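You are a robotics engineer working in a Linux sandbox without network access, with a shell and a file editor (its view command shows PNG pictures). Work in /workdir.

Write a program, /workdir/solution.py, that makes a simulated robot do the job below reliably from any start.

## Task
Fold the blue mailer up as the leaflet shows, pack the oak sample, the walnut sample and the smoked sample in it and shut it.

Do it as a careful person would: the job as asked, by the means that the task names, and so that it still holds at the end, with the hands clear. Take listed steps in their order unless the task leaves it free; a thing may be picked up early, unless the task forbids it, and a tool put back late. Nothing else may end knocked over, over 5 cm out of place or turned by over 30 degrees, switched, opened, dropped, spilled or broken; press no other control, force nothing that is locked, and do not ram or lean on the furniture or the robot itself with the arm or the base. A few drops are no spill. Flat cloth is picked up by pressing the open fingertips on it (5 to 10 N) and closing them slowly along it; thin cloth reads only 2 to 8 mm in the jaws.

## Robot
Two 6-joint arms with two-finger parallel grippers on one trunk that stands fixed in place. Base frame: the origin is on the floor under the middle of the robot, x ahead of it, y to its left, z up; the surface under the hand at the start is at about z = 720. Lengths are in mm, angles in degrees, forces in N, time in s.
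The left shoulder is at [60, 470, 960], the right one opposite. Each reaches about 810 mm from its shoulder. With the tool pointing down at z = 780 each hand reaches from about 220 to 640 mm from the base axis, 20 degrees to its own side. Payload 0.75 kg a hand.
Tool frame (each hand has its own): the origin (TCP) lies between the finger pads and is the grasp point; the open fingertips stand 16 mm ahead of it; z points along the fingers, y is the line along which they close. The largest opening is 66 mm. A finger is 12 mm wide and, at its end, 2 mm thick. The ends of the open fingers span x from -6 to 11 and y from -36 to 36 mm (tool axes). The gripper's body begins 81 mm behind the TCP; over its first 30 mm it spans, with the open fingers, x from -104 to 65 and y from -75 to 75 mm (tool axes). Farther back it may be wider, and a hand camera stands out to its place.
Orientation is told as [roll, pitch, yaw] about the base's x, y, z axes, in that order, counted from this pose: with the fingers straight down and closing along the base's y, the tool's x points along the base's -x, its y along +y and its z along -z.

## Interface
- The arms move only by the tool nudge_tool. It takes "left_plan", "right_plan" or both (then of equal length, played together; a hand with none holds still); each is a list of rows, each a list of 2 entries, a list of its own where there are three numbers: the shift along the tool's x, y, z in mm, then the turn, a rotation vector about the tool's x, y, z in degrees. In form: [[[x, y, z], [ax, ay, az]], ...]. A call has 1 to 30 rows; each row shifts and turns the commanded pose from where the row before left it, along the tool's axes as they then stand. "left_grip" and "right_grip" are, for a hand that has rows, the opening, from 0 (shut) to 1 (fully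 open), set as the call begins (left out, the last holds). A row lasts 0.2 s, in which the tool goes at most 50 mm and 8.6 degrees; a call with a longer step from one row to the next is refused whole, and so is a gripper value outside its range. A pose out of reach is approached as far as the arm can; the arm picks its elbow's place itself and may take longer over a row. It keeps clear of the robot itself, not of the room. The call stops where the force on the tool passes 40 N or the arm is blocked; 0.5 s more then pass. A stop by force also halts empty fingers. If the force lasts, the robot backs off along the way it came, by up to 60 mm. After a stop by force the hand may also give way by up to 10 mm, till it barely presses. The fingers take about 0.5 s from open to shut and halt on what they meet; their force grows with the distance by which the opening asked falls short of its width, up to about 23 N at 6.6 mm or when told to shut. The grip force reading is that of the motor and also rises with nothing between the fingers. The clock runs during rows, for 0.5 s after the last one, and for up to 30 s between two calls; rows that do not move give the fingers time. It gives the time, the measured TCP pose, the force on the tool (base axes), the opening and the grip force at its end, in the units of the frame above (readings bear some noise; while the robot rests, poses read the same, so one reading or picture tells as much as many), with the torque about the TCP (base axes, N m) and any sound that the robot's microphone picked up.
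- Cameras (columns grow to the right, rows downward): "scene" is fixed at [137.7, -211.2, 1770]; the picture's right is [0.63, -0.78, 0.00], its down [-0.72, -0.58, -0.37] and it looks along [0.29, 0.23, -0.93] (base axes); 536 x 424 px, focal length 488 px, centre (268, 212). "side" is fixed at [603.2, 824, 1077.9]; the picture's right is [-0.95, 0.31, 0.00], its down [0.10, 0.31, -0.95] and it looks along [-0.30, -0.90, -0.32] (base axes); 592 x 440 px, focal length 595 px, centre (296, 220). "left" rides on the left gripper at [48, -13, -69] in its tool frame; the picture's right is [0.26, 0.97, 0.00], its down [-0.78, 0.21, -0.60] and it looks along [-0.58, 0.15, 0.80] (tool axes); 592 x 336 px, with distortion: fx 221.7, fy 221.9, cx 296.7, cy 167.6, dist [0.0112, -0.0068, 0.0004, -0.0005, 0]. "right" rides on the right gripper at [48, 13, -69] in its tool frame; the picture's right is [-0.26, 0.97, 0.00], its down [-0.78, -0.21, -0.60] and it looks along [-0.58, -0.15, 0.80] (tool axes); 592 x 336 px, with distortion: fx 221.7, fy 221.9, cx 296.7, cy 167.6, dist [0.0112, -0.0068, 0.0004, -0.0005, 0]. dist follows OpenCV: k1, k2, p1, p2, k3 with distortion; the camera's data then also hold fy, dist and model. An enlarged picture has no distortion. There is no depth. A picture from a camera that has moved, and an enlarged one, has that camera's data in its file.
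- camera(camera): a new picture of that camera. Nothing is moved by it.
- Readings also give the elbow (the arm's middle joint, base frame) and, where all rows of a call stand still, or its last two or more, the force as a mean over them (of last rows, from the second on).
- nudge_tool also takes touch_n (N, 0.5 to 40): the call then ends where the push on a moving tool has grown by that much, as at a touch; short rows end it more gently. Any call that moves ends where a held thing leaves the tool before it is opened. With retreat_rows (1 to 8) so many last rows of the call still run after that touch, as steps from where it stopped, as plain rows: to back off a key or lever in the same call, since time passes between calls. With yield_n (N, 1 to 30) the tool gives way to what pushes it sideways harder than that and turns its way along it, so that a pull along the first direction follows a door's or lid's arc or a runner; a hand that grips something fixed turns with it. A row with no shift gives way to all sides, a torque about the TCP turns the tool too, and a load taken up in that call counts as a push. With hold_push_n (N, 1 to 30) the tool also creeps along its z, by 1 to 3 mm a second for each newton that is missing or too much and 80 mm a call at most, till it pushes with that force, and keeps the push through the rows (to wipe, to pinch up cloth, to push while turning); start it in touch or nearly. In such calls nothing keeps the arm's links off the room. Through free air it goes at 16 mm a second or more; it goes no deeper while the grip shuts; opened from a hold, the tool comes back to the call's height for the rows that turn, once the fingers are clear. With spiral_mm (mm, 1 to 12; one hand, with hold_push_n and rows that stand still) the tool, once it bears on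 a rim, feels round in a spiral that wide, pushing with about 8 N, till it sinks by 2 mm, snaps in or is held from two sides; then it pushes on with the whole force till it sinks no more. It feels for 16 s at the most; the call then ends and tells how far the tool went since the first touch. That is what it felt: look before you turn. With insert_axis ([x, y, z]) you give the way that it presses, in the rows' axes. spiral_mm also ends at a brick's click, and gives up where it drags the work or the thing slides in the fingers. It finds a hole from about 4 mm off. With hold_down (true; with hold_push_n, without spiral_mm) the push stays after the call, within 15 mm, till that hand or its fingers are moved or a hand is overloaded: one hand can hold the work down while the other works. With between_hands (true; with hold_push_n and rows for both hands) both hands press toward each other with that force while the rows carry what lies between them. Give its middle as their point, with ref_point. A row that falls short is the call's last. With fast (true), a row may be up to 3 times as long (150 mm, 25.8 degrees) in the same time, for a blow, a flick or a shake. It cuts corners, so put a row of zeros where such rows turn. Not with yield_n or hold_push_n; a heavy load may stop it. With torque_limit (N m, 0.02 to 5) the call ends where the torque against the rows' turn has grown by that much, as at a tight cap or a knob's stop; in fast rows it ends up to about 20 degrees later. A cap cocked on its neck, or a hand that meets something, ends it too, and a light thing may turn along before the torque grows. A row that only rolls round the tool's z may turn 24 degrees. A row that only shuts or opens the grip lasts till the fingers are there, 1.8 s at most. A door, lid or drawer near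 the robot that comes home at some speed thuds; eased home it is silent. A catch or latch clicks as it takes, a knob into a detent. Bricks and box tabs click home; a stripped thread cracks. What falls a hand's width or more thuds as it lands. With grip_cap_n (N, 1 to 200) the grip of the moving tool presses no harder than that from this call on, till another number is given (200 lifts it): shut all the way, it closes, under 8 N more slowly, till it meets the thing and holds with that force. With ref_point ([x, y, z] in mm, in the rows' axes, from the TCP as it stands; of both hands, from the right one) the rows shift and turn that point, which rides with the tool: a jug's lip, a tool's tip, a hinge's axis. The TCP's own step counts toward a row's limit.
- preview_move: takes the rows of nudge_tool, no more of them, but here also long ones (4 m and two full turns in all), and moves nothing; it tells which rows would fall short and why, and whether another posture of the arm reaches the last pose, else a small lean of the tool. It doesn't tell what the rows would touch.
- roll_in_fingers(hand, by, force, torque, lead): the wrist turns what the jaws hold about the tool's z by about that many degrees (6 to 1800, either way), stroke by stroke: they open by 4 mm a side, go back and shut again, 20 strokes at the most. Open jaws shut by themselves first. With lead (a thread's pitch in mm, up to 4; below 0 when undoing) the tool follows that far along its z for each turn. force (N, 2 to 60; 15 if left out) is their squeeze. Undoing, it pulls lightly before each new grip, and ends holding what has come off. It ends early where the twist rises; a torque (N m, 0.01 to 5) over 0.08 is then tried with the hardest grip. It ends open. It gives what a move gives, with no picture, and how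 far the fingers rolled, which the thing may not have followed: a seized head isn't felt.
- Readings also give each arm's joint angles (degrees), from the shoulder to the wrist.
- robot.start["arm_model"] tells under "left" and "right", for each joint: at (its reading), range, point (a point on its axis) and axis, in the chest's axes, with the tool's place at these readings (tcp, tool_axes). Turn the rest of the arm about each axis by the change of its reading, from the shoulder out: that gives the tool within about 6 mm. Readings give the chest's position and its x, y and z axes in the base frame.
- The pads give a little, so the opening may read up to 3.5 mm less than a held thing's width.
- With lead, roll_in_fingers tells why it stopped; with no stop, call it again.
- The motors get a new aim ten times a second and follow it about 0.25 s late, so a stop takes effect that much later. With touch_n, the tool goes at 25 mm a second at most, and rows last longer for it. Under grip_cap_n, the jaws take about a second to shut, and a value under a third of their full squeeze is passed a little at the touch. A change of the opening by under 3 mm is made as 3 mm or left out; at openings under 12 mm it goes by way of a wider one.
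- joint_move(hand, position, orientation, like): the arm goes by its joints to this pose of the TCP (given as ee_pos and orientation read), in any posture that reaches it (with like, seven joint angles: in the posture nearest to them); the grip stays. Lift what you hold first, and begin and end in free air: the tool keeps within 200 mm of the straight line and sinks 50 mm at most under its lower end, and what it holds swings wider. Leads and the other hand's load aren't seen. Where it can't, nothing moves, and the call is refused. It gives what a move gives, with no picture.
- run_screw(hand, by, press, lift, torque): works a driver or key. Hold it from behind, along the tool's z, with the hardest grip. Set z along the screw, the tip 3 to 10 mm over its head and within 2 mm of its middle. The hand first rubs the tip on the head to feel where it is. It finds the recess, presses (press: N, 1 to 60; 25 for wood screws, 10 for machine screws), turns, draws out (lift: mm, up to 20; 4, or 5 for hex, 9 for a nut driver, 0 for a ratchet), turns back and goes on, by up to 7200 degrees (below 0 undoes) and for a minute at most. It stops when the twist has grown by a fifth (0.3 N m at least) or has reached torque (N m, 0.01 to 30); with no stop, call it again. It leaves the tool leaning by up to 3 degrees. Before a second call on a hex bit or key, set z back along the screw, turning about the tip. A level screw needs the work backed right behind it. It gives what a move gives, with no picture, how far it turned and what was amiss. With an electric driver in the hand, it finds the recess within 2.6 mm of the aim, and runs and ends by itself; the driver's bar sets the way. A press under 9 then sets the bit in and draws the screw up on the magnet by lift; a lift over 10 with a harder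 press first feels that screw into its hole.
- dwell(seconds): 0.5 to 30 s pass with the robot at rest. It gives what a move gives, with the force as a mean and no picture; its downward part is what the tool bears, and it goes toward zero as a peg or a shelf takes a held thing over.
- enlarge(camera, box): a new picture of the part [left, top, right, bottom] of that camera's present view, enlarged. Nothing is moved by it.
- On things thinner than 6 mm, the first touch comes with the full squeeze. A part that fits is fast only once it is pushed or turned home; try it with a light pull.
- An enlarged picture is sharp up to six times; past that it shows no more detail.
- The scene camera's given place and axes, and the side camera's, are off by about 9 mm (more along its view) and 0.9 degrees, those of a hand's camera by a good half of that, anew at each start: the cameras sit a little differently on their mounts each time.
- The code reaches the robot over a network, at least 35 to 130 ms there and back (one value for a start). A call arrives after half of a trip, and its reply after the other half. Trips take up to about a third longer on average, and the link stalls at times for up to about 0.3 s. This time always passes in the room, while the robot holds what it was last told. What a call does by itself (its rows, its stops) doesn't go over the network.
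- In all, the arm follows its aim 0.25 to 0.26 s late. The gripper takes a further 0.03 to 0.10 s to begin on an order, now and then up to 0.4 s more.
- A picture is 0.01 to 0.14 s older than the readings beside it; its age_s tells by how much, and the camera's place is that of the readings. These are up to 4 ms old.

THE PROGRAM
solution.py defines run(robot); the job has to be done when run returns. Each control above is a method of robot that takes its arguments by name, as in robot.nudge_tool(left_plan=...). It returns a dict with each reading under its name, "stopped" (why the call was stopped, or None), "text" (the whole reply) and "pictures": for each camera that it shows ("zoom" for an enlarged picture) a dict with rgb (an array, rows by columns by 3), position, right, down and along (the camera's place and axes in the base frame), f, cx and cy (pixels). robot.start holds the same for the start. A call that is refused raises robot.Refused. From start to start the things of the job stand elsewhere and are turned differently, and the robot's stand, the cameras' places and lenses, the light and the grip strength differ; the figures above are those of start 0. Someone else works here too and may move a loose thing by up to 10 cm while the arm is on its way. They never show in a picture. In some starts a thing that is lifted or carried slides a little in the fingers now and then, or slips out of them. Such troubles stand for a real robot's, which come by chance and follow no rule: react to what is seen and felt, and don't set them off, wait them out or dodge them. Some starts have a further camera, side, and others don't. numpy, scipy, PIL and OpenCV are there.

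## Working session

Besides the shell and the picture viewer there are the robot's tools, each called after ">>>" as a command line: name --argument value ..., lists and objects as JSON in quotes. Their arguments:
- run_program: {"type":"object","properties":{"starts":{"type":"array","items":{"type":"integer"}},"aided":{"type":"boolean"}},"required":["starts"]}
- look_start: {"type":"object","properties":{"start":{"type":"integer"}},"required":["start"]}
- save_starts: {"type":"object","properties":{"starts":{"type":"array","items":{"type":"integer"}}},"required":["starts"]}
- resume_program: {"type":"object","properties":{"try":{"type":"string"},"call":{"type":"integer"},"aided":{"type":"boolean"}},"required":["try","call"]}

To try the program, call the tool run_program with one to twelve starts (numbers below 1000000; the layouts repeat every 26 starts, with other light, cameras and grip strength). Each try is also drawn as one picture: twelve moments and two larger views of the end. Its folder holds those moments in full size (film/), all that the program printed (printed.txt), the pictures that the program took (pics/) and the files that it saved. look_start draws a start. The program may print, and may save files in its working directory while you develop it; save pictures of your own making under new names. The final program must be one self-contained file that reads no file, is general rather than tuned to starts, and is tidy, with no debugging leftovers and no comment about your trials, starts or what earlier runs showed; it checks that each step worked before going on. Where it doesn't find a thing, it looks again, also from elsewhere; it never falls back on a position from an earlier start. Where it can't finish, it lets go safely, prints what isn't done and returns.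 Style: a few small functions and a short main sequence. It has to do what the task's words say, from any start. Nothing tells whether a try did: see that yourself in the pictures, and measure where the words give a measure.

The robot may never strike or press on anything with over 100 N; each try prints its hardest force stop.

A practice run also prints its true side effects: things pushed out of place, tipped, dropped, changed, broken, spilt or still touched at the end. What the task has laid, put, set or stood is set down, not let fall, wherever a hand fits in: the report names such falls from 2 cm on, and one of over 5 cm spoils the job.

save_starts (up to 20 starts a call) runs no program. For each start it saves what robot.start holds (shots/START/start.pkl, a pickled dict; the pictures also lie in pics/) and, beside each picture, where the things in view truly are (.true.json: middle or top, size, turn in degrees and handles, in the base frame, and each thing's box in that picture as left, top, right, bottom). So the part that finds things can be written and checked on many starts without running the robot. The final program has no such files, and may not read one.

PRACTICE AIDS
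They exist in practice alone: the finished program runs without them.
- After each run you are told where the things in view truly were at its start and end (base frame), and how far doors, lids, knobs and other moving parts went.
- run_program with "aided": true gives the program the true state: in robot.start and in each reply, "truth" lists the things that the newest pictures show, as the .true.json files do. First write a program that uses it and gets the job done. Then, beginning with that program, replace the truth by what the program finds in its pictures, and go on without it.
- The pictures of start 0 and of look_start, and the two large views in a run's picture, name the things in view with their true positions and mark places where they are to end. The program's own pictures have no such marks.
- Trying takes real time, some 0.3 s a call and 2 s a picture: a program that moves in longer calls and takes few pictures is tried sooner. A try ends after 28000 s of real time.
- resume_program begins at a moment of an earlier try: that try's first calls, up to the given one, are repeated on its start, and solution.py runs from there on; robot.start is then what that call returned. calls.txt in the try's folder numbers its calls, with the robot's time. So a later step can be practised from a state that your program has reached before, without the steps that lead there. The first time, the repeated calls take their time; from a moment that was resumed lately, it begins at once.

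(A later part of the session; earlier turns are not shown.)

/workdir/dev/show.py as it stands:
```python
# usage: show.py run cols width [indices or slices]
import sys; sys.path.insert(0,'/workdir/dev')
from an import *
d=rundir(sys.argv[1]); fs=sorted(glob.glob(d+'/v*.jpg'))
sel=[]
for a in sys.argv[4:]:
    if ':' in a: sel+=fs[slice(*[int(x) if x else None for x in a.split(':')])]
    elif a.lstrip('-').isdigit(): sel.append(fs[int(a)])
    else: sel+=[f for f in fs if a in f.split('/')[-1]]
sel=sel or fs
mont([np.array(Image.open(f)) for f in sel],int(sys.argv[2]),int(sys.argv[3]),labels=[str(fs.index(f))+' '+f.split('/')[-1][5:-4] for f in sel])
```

```bash
cd /workdir; cut -c1-110 $(ls -d runs/* | tail -1)/log.txt; python3 dev/show.py -1 6 266
```

```text
landed [141.5 -75.9   0.9]
    right at [111.8 -74.3   6.5] err [ 5.3  1.7 -2.1] F [ 6.  -5.   8.7]
closed [133.8 -74.6   0.8] 45.5
#10 edge  box [[314.0, -30.0, 721.0], -84.0, 0]
    right at [105.7 -75.8  22.3] err [-3.5  0.2  3.3] F [ 0.9  0.2 -5.1]
#12 at15 rfe=1 box [[314.0, -30.0, 721.0], -84.0, 0]
    right at [103.  -76.1  31.4] err [-1.5 -0.1  1. ] F [ 1.2  0.7 -6. ]
#14 at30 rfe=1 box [[314.0, -30.0, 721.0], -84.0, 0]
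    right at [ 95.5 -76.2  40. ] err [-1.4 -0.2 -0.2] F [ 1.9  0.5 -6. ]
#16 at45 rfe=1 box [[314.0, -31.0, 721.0], -84.0, 0]
#18 rel rfe=1 box [[314.0, -31.0, 721.0], -84.0, 0]
#21 at60 rfe=1 box [[314.0, -31.0, 721.0], -84.0, 0]
#23 rel rfe=1 box [[314.0, -31.0, 721.0], -84.0, 0]
#25 at90 rfe=1 box [[314.0, -31.0, 721.0], -84.0, 0]
#27 rel rfe=1 box [[314.0, -31.0, 721.0], -84.0, 0]
#29 at120 rfe=1 box [[314.0, -31.0, 721.0], -84.0, 0]
#31 rel rfe=1 box [[314.0, -31.0, 721.0], -84.0, 0]
#32 later rfe=1 box [[315.0, -32.0, 721.0], -84.0, 0]
landed [223.6 -26.9   0.9]
    right at [196.1 -25.4   6.7] err [ 6.9 -0.4 -1.9] F [ 8.  -7.1 11.9]
closed [218.5 -25.8   0.8] 46.5
#39 edge rfe=1 box [[315.0, -31.0, 721.0], -84.0, 0]
    right at [195.2 -26.4  21.3] err [ 4.3 -1.4 -0.8] F [ 5.   0.4 -5.8]
#41 at15 rfe=1 riw=3 row=3 rwt=4 box [[315.0, -31.0, 721.0], -84.0, 0]
    right at [191.2 -26.1  33.8] err [ 6.2 -1.1 -2.6] F [ 8.2 -2.4 -5.8]
#43 at30 rfe=1 riw=10 row=2 rwt=10 box [[315.0, -31.0, 721.0], -84.0, 0]
    right at [182.9 -25.8  45.5] err [ 7.2 -0.8 -3.1] F [ 8.7 -4.  -1.2]
#45 at45 rfe=1 riw=24 rwt=15 box [[315.0, -31.0, 721.0], -84.0, 0]
#47 rel rfe=1 riw=6 rwt=-2 box [[315.0, -31.0, 721.0], -84.0, 0]
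#50 at60 rfe=1 riw=58 rwt=12 box [[317.0, -30.0, 721.0], -84.0, 0]
#52 rel rfe=1 riw=27 box [[317.0, -30.0, 721.0], -84.0, 0]
#54 at90 rfe=1 riw=72 row=9 rwt=12 box [[317.0, -30.0, 721.0], -84.0, 0]
#56 rel rfe=1 riw=40 rwt=2 box [[317.0, -30.0, 721.0], -84.0, 0]
#58 at120 rfe=1 riw=115 row=9 rwt=11 box [[317.0, -30.0, 721.0], -84.0, 0]
#60 rel rfe=1 riw=58 rwt=1 box [[317.0, -30.0, 721.0], -84.0, 0]
#61 later rfe=1 riw=58 rwt=1 box [[317.0, -31.0, 721.0], -84.0, 0]
```

View /workdir/dev/a.png

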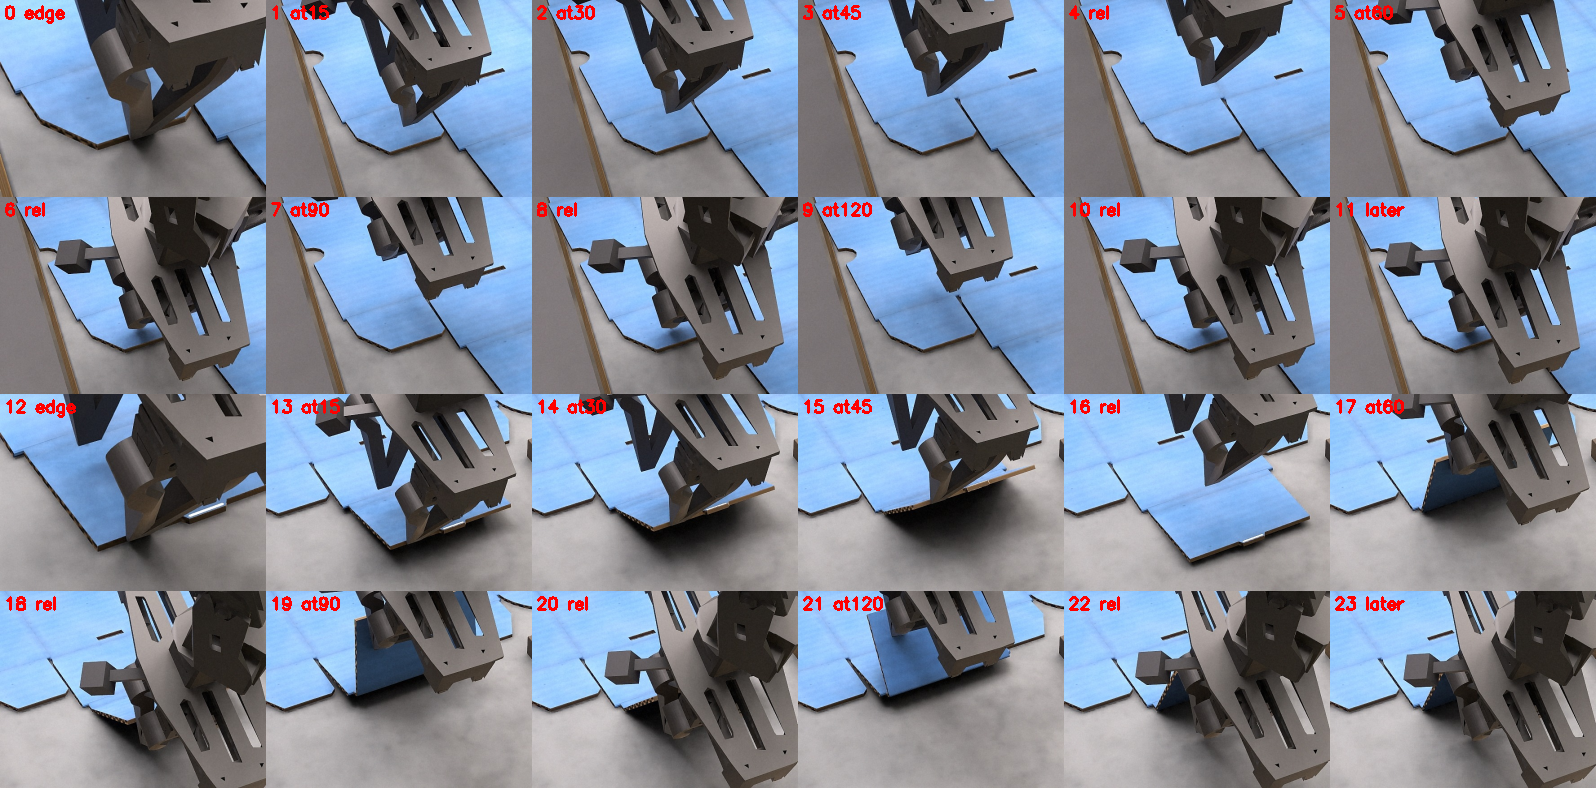

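```bash
cd /workdir; ls; wc -l src/*.py dev/*.py; cat src/a_geometry.py src/b_arms.py
```

```text
__pycache__
dev
pics
runs
shots
solution.py
src
start0
   76 src/a_geometry.py
  189 src/b_arms.py
   86 src/c_card.py
  174 src/d_vision.py
   84 src/e_eyes.py
   20 dev/an.py
   56 dev/base.py
   39 dev/common.py
   16 dev/e1.py
   29 dev/e2.py
   21 dev/e3.py
   26 dev/e4.py
   28 dev/e5.py
   16 dev/geo.py
   41 dev/hook.py
   51 dev/kin.py
   12 dev/mont.py
   52 dev/pnp.py
   19 dev/rect.py
   11 dev/show.py
 1046 total
"""Fold the blue mailer as its leaflet shows, pack the three wood samples and shut it.

Lengths are in mm, angles in degrees, poses are 4 x 4 matrices. The mailer's frame lies on
the table under the middle of its floor: u to the right, v toward the lid, w up.
"""
import cv2
import numpy as np
from scipy import ndimage
from scipy.optimize import least_squares
from scipy.spatial.transform import Rotation

TABLE = 720.0
CARD = 3.0
HANDS = {"left": -1, "right": 1}


class Trouble(Exception):
    """A step that did not work."""


# ---------------------------------------------------------------- geometry

def unit(vector):
    vector = np.asarray(vector, float)
    return vector / np.linalg.norm(vector)


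def turn(vector):
    """The rotation matrix of a rotation vector in degrees."""
    return cv2.Rodrigues(np.radians(np.asarray(vector, float)))[0]


def turn_vector(matrix):
    return np.degrees(Rotation.from_matrix(matrix[:3, :3]).as_rotvec())


def pose(position=(0, 0, 0), rotation=np.eye(3)):
    matrix = np.eye(4)
    matrix[:3, :3], matrix[:3, 3] = rotation, position
    return matrix


def flat_pose(x, y, yaw, z=TABLE):
    return pose((x, y, z), turn((0, 0, yaw)))


def yaw_of(matrix):
    return np.degrees(np.arctan2(matrix[1, 0], matrix[0, 0]))


def hinge(point, axis, angle):
    rotation = turn(np.asarray(axis) * angle)
    return pose(point - rotation @ point, rotation)


def inverse(matrix):
    return np.linalg.inv(matrix)


def carry(matrix, points):
    return np.asarray(points, float) @ matrix[:3, :3].T + matrix[:3, 3]


def between(a, b, share):
    swing = turn_vector(a[:3, :3].T @ b[:3, :3])
    return pose(a[:3, 3] + (b[:3, 3] - a[:3, 3]) * share, a[:3, :3] @ turn(swing * share))


def gap(a, b):
    """Distance and angle between two poses."""
    return np.linalg.norm(a[:3, 3] - b[:3, 3]), np.linalg.norm(turn_vector(a[:3, :3].T @ b[:3, :3]))


def wrap(angle, period=360):
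    return (angle + period / 2) % period - period / 2


# ---------------------------------------------------------------- the arms

TIP = pose((2.5, 0, 16))                                # middle of the fingertips' edge, from the TCP
JOINTS = [0, 1, 3, 4, 5, 6]                             # the readings that are real joints
FRICTION = np.array([0.25, 0.68, 0.42, 0.2, 0.25, 0.2])  # how far each joint trails its command
SOFTNESS = np.array([0.25, 0.28, 0.16, 0.1, 0.05, 0.5])  # how far each joint gives, degrees per N m
OPENING = 66.0


class Arm:
    """One arm's model. Poses are those of the fingertips as they truly stand."""

    def __init__(self, name, start):
        model, chest = start["arm_model"][name], np.array(start["chest position"])
        self.name = name
        self.rest = np.array(model["at"])[JOINTS]
        self.limits = np.array(model["range"])[JOINTS]
        self.points = np.array(model["point"])[JOINTS] + chest
        self.axes = [unit(axis) for axis in np.array(model["axis"])[JOINTS]]
        tool_axes = Rotation.from_matrix(np.array(model["tool_axes"]).T).as_matrix()
        self.tool = pose(model["tcp"] + chest, tool_axes)
        self.offset = np.zeros(6)                       # true minus read joint angles
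        self.lag = np.array([FRICTION, -FRICTION])      # read minus commanded, going down and going up
        self.read(start)
        self.mount = inverse(self.chain(self.joints)[0]) @ camera_pose(start["pictures"][name])
        self.adopt()

    def chain(self, joints):
        """The TCP's pose and the joints' points and axes."""
        motion, points, axes = np.eye(4), [], []
        for point, axis, angle in zip(self.points, self.axes, joints - self.rest):
            points.append(carry(motion, point))
            axes.append(motion[:3, :3] @ axis)
            motion = motion @ hinge(point, axis, angle)
        return motion @ self.tool, np.array(points), np.array(axes)

    def solve(self, target, joints):
        """The joint angles near the given ones that put the TCP at the target, or None."""
        joints = np.array(joints, float)
        for _ in range(40):
            now, points, axes = self.chain(joints)
            error = np.r_[target[:3, 3] - now[:3, 3], turn_vector(target[:3, :3] @ now[:3, :3].T)]
            if np.abs(error).max() < 0.01:
                return joints
            jacobian = np.vstack([np.radians(np.cross(axes, now[:3, 3] - points).T), axes.T])
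            step = np.linalg.solve(jacobian.T @ jacobian + 1e-4 * np.eye(6), jacobian.T @ error)
            joints += step * min(1, 15 / np.abs(step).max())
        return None

    def joints_for(self, tip, near):
        joints = self.solve(tip @ inverse(TIP), near + self.offset)
        if joints is None:
            return None
        joints -= self.offset
        inside = (joints > self.limits[:, 0] + 2) & (joints < self.limits[:, 1] - 2)
        return joints if inside.all() and joints[2] > 18 else None

    def read(self, reply):
        angles = reply[self.name + "_orientation"]
        rotation = Rotation.from_euler("xyz", angles, degrees=True).as_matrix() @ np.diag([-1, 1, -1])
        coarse = np.array(reply[self.name + "_joint angles"])[JOINTS]
        fine = self.solve(pose(reply[self.name + "_ee_pos"], rotation), coarse)
        self.joints = coarse if fine is None or np.abs(fine - coarse).max() > 0.3 else fine
        self.width = reply[self.name + "_width"]
        self.force = np.array(reply[self.name + "_contact_force"])

    def adopt(self):
        """Take the place where the arm stands as its goal and its command."""
        self.goal, self.command = self.joints.copy(), self.joints.copy()
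        self.drive, self.trim, self.push = np.zeros(6), np.zeros(6), np.zeros(3)

    def tip(self, joints=None):
        return self.chain((self.joints if joints is None else joints) + self.offset)[0] @ TIP

    def aim(self):
        return self.tip(self.goal)

    def levers(self, joints):
        tool, points, axes = self.chain(joints)
        return np.cross(axes, (tool @ TIP)[:3, 3] - points)

    def row_to(self, joints, push):
        """The row that brings the joints there, leading each by what friction and the wanted push hold back."""
        self.drive = np.clip(self.drive + (joints - self.goal) / 0.06, -1, 1)
        self.trim *= np.exp(-np.abs(joints - self.goal))
        share = (self.drive + 1) / 2
        command = joints + self.trim - (self.lag[0] * (1 - share) + self.lag[1] * share)
        command += SOFTNESS * (self.levers(joints) @ push) / 1000
        step = inverse(self.chain(self.command)[0]) @ self.chain(command)[0]
        self.goal, self.command, self.push = joints, command, push
        return [step[:3, 3].tolist(), turn_vector(step).tolist()]

    def learn(self):
        """Learn the joints' friction from what they, at rest in free air, miss of their goal."""
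        for joint in np.flatnonzero(np.abs(self.drive) == 1):
            self.lag[int(self.drive[joint] > 0), joint] -= 0.15 * np.clip(self.goal - self.joints, -1, 1)[joint]

    def correct(self):
        """Drive on the joints that are to blame for the fingertips' error."""
        levers = np.radians(np.linalg.norm(self.levers(self.joints), axis=1))
        miss = np.clip(self.goal - self.joints, -1, 1)
        for joint in np.flatnonzero(np.abs(miss) * levers > 0.5):
            if miss[joint] * self.drive[joint] > 0.99 * abs(miss[joint]):
                self.trim[joint] += 0.7 * miss[joint]
            else:
                self.drive[joint], self.trim[joint] = np.sign(miss[joint]), 0


class Rig:
    """The robot: moves its fingertips along paths and takes pictures."""

    def __init__(self, robot):
        self.robot = robot
        self.arms = {name: Arm(name, robot.start) for name in HANDS}
        self.heard = ""

    def send(self, rows, grips):
        count = max(len(own) for own in rows.values())
        for first in range(0, count, 30):
            arguments = {name + "_plan": own[first:first + 30] for name, own in rows.items()}
            arguments.update({name + "_grip": width / OPENING for name, width in grips.items()})
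            self.take(self.robot.nudge_tool(**arguments))

    def take(self, reply):
        self.heard += reply["text"]
        for arm in self.arms.values():
            arm.read(reply)
        if reply["stopped"]:
            for arm in self.arms.values():
                arm.adopt()
            raise Trouble(reply["stopped"])

    def move(self, paths, speed=20.0, grips=None, pushes=None):
        """Take each hand through its poses, all hands in step; speed is in mm a row.

        pushes gives, for a hand, the force (N, base axes) that it is to put on the work at each pose.
        """
        paths = {name: np.reshape(path, (-1, 4, 4)) for name, path in paths.items()}
        pushes = {name: np.reshape((pushes or {}).get(name, self.arms[name].push), (-1, 3)) for name in paths}
        tracks = {name: [(self.arms[name].goal, self.arms[name].push)] for name in paths}
        last = {name: self.arms[name].aim() for name in paths}
        for index in range(max(len(path) for path in paths.values())):
            goals = {name: path[min(index, len(path) - 1)] for name, path in paths.items()}
            gaps = np.array([gap(last[name], goals[name]) for name in paths])
            count = int(np.ceil(max(gaps[:, 0].max() / speed, gaps[:, 1].max() / min(5, speed / 2), 0.5)))
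            for name, track in tracks.items():
                forces = np.linspace(track[-1][1], pushes[name][min(index, len(pushes[name]) - 1)], count + 1)
                for step in range(1, count + 1):
                    joints = self.arms[name].joints_for(between(last[name], goals[name], step / count), track[-1][0])
                    if joints is None:
                        raise Trouble(f"the {name} hand cannot reach {goals[name][:3, 3].round()}")
                    track.append((joints, forces[step]))
            last = goals
        self.send({name: [self.arms[name].row_to(*step) for step in track[1:]]
                   for name, track in tracks.items()}, grips or {})

    def press(self, name, force):
        """From now on the hand pushes with this force (N, base axes) on what it touches."""
        arm = self.arms[name]
        self.send({name: [arm.row_to(arm.goal, push) for push in np.linspace(arm.push, force, 3)[1:]]}, {})

    def grip(self, widths, rows=3):
        self.send({name: [[[0, 0, 0], [0, 0, 0]]] * rows for name in widths}, widths)

    def settle(self, *names, within=1.2):
        """Bring hands that are in free air exactly to their goals."""
        for name in names:
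            self.arms[name].learn()
        for _ in range(5):
            off = [self.arms[name] for name in names if gap(self.arms[name].tip(), self.arms[name].aim())[0] > within]
            if not off:
                return
            for arm in off:
                arm.correct()
            self.send({arm.name: [arm.row_to(arm.goal, arm.push)] for arm in off}, {})

    def picture(self, camera, box=None):
        if box is None:
            reply = self.robot.camera(camera=camera)
        else:
            reply = self.robot.enlarge(camera=camera, box=[float(edge) for edge in box])
        return next(iter(reply["pictures"].values()))


def camera_pose(picture):
    axes = np.column_stack([picture["right"], picture["down"], picture["along"]])
    return pose(picture["position"], Rotation.from_matrix(axes).as_matrix())
```

```bash
cd /workdir; cat src/c_card.py src/d_vision.py
```

```text
# ---------------------------------------------------------------- the mailer's shape

def across(half):
    """A whole outline from its right half."""
    return half + [(-u, v) for u, v in half[::-1]]


def lengthwise(half):
    """A whole outline from its far half."""
    return [(u, -v) for u, v in half] + half[::-1]


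def cut_panels():
    """name: (parent, a point of the crease, the way the panel lies from it, outline), all in the flat blank."""
    ear = [(85, 54.5), (128.7, 54.5), (132.3, 58), (132.3, 94.5), (107, 108.5), (85, 110.3)]
    wing = [(77, 115), (86.5, 116.5), (104, 126), (117, 139.6), (129.3, 157), (129.3, 188), (77, 206)]
    panels = {
        "floor": (None, (0, 0), (0, 1), across([(88.2, -51.5), (88.2, 51.5)])),
        "front": ("floor", (0, -51.5), (0, -1), across([(4, -103), (10.7, -112.8), (85, -112.8), (85, -51.5)])),
        "back": ("floor", (0, 51.5), (0, 1), across([(85, 51.5), (85, 112.4)])),
        "lid": ("back", (0, 112.4), (0, 1), across([(77, 112.4), (77, 212)])),
        "tuck": ("lid", (0, 212), (0, 1), across([(72.5, 212), (72.5, 249), (70, 259), (62.5, 266.5), (52.5, 269)])),
    }
    for hand, side in HANDS.items():
        for name, parent, crease, outline in (
                ("front ear", "front", 85, [(u, -v) for u, v in ear[::-1]]),
                ("back ear", "back", 85, ear),
                ("wing", "lid", 77, wing),
                ("outer", "floor", 88.2, lengthwise([(88.2, 52), (149.3, 53)])),
                ("top", hand + " outer", 149.3, lengthwise([(149.3, 49.3), (156.1, 49)])),
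                ("inner", hand + " top", 156.1, lengthwise([(156.1, 49), (215, 46)]))):
            panels[f"{hand} {name}"] = (parent, (side * crease, 0), (side, 0),
                                        [(side * u, v) for u, v in outline][::side])
    return {name: (parent, np.array([*point, CARD / 2]), np.array([*way, 0.0]), np.array(outline, float))
            for name, (parent, point, way, outline) in panels.items()}


PANELS = cut_panels()


def rim_samples(name, spacing=4.0):
    """Points round a panel's outline, with their outward normals."""
    outline, samples = PANELS[name][3], []
    for a, b in zip(outline, np.roll(outline, -1, axis=0)):
        count, way = int(np.linalg.norm(b - a) // spacing), unit(b - a)
        samples += [(*(a + (b - a) * (step + 0.5) / count), 0, way[1], -way[0], 0) for step in range(count)]
    return np.array(samples)


RIMS = {name: rim_samples(name) for name in PANELS}


class Mailer:
    """Where the mailer stands and how far each crease is folded."""

    def __init__(self, place, folds=None):
        self.place = place
        self.folds = dict.fromkeys(list(PANELS)[1:], 0.0) | (folds or {})

    def bent(self, folds):
        return Mailer(self.place, self.folds | folds)

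    def frames(self):
        """For each panel, the matrix that takes points of the flat blank to the base frame."""
        frames = {"floor": self.place}
        for name, angle in self.folds.items():
            parent, point, way, _ = PANELS[name]
            frames[name] = frames[parent] @ hinge(point, (way[1], -way[0], 0), angle)
        return frames

    def covers(self, eye, points):
        """How far from the eye each ray through a point first meets card, as a share of the way to the point."""
        nearest = np.full(len(points), np.inf)
        for name, frame in self.frames().items():
            start, ends = carry(inverse(frame), eye), carry(inverse(frame), points)
            share = ((CARD if start[2] > CARD / 2 else 0) - start[2]) / (ends[:, 2] - start[2] + 1e-9)
            hits = (start + share[:, None] * (ends - start))[:, :2]
            outline = PANELS[name][3]
            a, b = outline[:, None], np.roll(outline, -1, axis=0)[:, None]
            spans = (a[..., 1] > hits[:, 1]) != (b[..., 1] > hits[:, 1])
            crossing = a[..., 0] + (hits[:, 1] - a[..., 1]) * (b - a)[..., 0] / ((b - a)[..., 1] + 1e-9)
            inside = (spans & (crossing > hits[:, 0])).sum(axis=0) % 2 == 1
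            nearest = np.where(inside & (share > 0), np.minimum(nearest, share), nearest)
        return nearest


# ---------------------------------------------------------------- seeing

def block(xs, ys, zs):
    return np.array([(x, y, z) for x in xs for y in ys for z in zs], float)


BEAM = block((0, 182), (-560, 560), (820, 880))


def hand_hulls(width):
    """Convex parts of a hand, from its fingertips: the two fingers first."""
    fingers = [np.vstack([block((-6, 6), (0, 2), (0,)), block((-24, 25), (0, 27), (-50,)),
                          block((-30, 32), (3, 32), (-62, -97))]) * (1, side, 1) + (0, side * width / 2, 0)
               for side in (-1, 1)]
    return fingers + [block((-27, 27), (-75, 75), (-97, -122)), block((-30, 25), (-25, 25), (-122, -200)),
                      block((-108, -30), (-24, 24), (-105, -165)), block((27, 63), (-25, 25), (-72, -115))]


def arm_hulls(arm):
    """Convex parts of a whole arm in the base frame."""
    points = arm.chain(arm.joints + arm.offset)[1]
    links = [np.vstack([points[a] + block(*[(-size, size)] * 3), points[b] + block(*[(-size, size)] * 3)])
             for a, b, size in ((1, 2, 70), (2, 3, 40), (3, 4, 32))]
    return [carry(arm.tip(), hull) for hull in hand_hulls(arm.width)] + links


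class View:
    """A picture without distortion, with the true place of its camera and a mask of what the robot hides."""

    def __init__(self, picture, camera, hulls=(), margin=4):
        self.focal = np.array([picture["f"], picture.get("fy", picture["f"])])
        self.centre = np.array([picture["cx"], picture["cy"]]) - 0.5
        self.camera = camera
        rgb = picture["rgb"]
        if "dist" in picture:
            matrix = np.array([[self.focal[0], 0, self.centre[0]], [0, self.focal[1], self.centre[1]], [0, 0, 1]])
            rgb = cv2.undistort(rgb, matrix, np.array(picture["dist"]))
        self.rgb = rgb.astype(np.float32)
        self.blue = self.rgb[..., 2] - self.rgb[..., 0]
        self.hidden = np.zeros(self.blue.shape, np.uint8)
        for hull in hulls:
            self.hide(hull)
        self.hidden = cv2.dilate(self.hidden, np.ones((2 * margin + 1,) * 2, np.uint8))

    def hide(self, hull):
        shares = np.linspace(0, 1, 12)[:, None, None, None]
        points = (hull[:, None] * shares + hull * (1 - shares)).reshape(-1, 3)
        points = points[carry(inverse(self.camera), points)[:, 2] > 8]
        if len(points) > 2:
            cv2.fillConvexPoly(self.hidden, cv2.convexHull(self.pixels(points).astype(np.int32)), 1)

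    def pixels(self, points, camera=None):
        local = carry(inverse(self.camera if camera is None else camera), points)
        return self.centre + self.focal * local[..., :2] / np.maximum(local[..., 2:], 1)

    def sample(self, image, pixels, outside=0):
        pixels = pixels.astype(np.float32)
        return cv2.remap(image, pixels[..., 0], pixels[..., 1], cv2.INTER_LINEAR, borderValue=(outside,) * 4)

    def blueness(self):
        """From 0 for grey things to 1 for the card, whatever the light's colour."""
        ratio = cv2.GaussianBlur(self.blue / (self.rgb[..., 2] + self.rgb[..., 0] + 40), (0, 0), 0.7)
        grey = np.clip(np.percentile(ratio, 25), -0.08, 0.08)
        return np.clip((ratio - grey - 0.05) / 0.08, 0, 1)


class Edges:
    """Points of the mailer's outline that a view should show, matched to the edges of the blue in it."""

    def __init__(self, view, mailer, reach):
        self.view, eye = view, view.camera[:3, 3]
        self.flat, points, normals = {}, [], []
        for name, frame in mailer.frames().items():
            face = CARD if carry(inverse(frame), eye)[2] > CARD / 2 else 0
            self.flat[name] = RIMS[name][:, :3] + (0, 0, face)
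            points.append(carry(frame, self.flat[name]))
            normals.append(RIMS[name][:, 3:] @ frame[:3, :3].T)
        points, normals = np.vstack(points), np.vstack(normals)
        along = np.vstack([np.cross(RIMS[name][:, 3:], (0, 0, 1)) @ frame[:3, :3].T
                           for name, frame in mailer.frames().items()])
        pixels = view.pixels(points)
        way = view.pixels(points + along) - pixels
        self.normals = way[:, ::-1] * (1, -1) / (np.linalg.norm(way, axis=1, keepdims=True) + 1e-9)
        self.normals *= np.sign(((view.pixels(points + normals) - pixels) * self.normals).sum(axis=1, keepdims=True))
        depth = carry(inverse(view.camera), points)[:, 2]
        self.scale = np.maximum(depth, 20) / view.focal[0]
        outward = (self.normals @ view.camera[:3, :2].T) * np.maximum(2 * self.scale, 4)[:, None]
        shown = ((depth > 25) & (view.sample(view.hidden, pixels[None], 1)[0] == 0)
                 & (mailer.covers(eye, points - 0.3 * normals) > 0.985) & np.isinf(mailer.covers(eye, points + outward)))
        offsets, strength = self.search(pixels, reach / self.scale)
        self.shown, self.found = shown, shown & (strength > 7)
        self.targets = pixels + offsets[:, None] * self.normals

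    def search(self, pixels, reach):
        reach = np.clip(reach, 2, 60)[:, None]
        steps = np.arange(-reach.max() - 4, reach.max() + 4, 0.5)
        lines = pixels[:, None] + steps[:, None] * self.normals[:, None]
        fall = -2 * ndimage.gaussian_filter1d(self.view.sample(self.view.blue, lines, np.nan), 2.5, axis=1, order=1)
        fall = np.nan_to_num(fall) * (self.view.sample(self.view.hidden, lines, 1) == 0)
        peaks = (fall > np.roll(fall, 1, axis=1)) & (fall >= np.roll(fall, -1, axis=1)) & (np.abs(steps) <= reach)
        best = (peaks * fall * np.exp(-0.5 * (steps / reach) ** 2)).argmax(axis=1).clip(1, len(steps) - 2)
        before, peak, after = (fall[np.arange(len(best)), best + shift] for shift in (-1, 0, 1))
        fine = np.clip((before - after) / (2 * (before - 2 * peak + after) - 1e-6), -1, 1)
        return steps[best] + 0.5 * fine, np.where((before > 0) & (after > 0) & (best > 1), 2 * peak, 0)

    def misses(self, frames, camera=None):
        """How far, in mm, each matched point lies from its edge."""
        points = np.vstack([carry(frames[name], flat) for name, flat in self.flat.items()])[self.found]
        offsets = self.view.pixels(points, camera) - self.targets[self.found]
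        return (offsets * self.normals[self.found]).sum(axis=1) * self.scale[self.found]

    def agreement(self, frames):
        """The share of the outline in view that lies on an edge."""
        return (np.abs(self.misses(frames)) < np.maximum(1.5, self.scale[self.found])).sum() / max(self.shown.sum(), 1)


def robust(misses, scale):
    return misses / np.sqrt(1 + np.abs(misses) / scale + (misses / scale) ** 2 / 4) / scale


def shifted(matrix, change, pivot):
    """A pose shifted by change[:3] and turned about the pivot by change[3:]."""
    return pose(change[:3]) @ hinge(pivot, change[3:], 1) @ matrix


def locate_camera(view, mailer, pivot, slack):
    """Move a view's camera till it sees the mailer's outline where the picture has it. Tells how well it does."""
    first, change, frames = view.camera, np.zeros(6), mailer.frames()
    prior = np.repeat(slack, 3)
    for reach in np.geomspace(3 * slack[0], 2, 7):
        edges = Edges(view, mailer, reach)
        change = least_squares(lambda x: np.r_[robust(edges.misses(frames, shifted(first, x, pivot)), reach / 4),
                                               x / prior], change, max_nfev=8).x
        view.camera = shifted(first, change, pivot)
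    return edges.agreement(frames) if edges.found.sum() > 40 else 0.0


def table_map(view, image, height, step):
    """An image as seen from straight above on a level plane, and the base x, y of each of its pixels."""
    grid = np.dstack(np.meshgrid(np.arange(0, 900, step), np.arange(-700, 700, step)))
    pixels = view.pixels(np.dstack([grid, np.full(grid.shape[:2], height)]))
    return view.sample(image, pixels), view.sample(view.hidden, pixels, 1) == 0, grid


def find_blank(view, step=4.0):
    """Where the flat blank lies in a view from above, and how well the blue fits it (0 to 1)."""
    blue, seen, grid = table_map(view, view.blueness(), TABLE + CARD, step)
    evidence = np.pad((2 * blue - 1) * seen, 75).astype(np.float32)
    best = (-np.inf,)
    for yaw in range(-180, 180, 3):
        shape = np.zeros((151, 151), np.float32)
        for *_, outline in PANELS.values():
            cv2.fillPoly(shape, [np.round(outline @ turn((0, 0, yaw))[:2, :2].T / step + 75).astype(np.int32)], 1)
        _, score, _, (column, row) = cv2.minMaxLoc(cv2.matchTemplate(evidence, shape, cv2.TM_CCORR))
        best = max(best, (score / shape.sum(), *grid[row, column], yaw))
    return Mailer(flat_pose(*best[1:])), best[0]


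def finger_corners(view, arm):
    """The pixels of the open fingertips' inner corners on the camera's side, seen against the blue card."""
    blue = cv2.GaussianBlur(view.rgb[..., 2], (0, 0), 1)
    corners = []
    for side in (-1, 1):
        column, row = view.pixels(carry(arm.tip(), (6, side * arm.width / 2, 0))).astype(int)
        left, top = max(column - 75, 0), max(row - 75, 0)
        patch = blue[top:row + 75, left:column + 75].astype(np.uint8)
        labels, _ = ndimage.label(patch < cv2.threshold(patch, 0, 255, cv2.THRESH_OTSU)[0])
        rows, columns = np.nonzero(labels == np.bincount(labels.ravel(), minlength=2)[1:].argmax() + 1)
        lead = -0.6 * side * columns - 0.8 * rows
        foremost = lead > lead.max() - 0.7
        corners.append((left + columns[foremost].mean(), top + rows[foremost].mean()))
    return np.array(corners)
```

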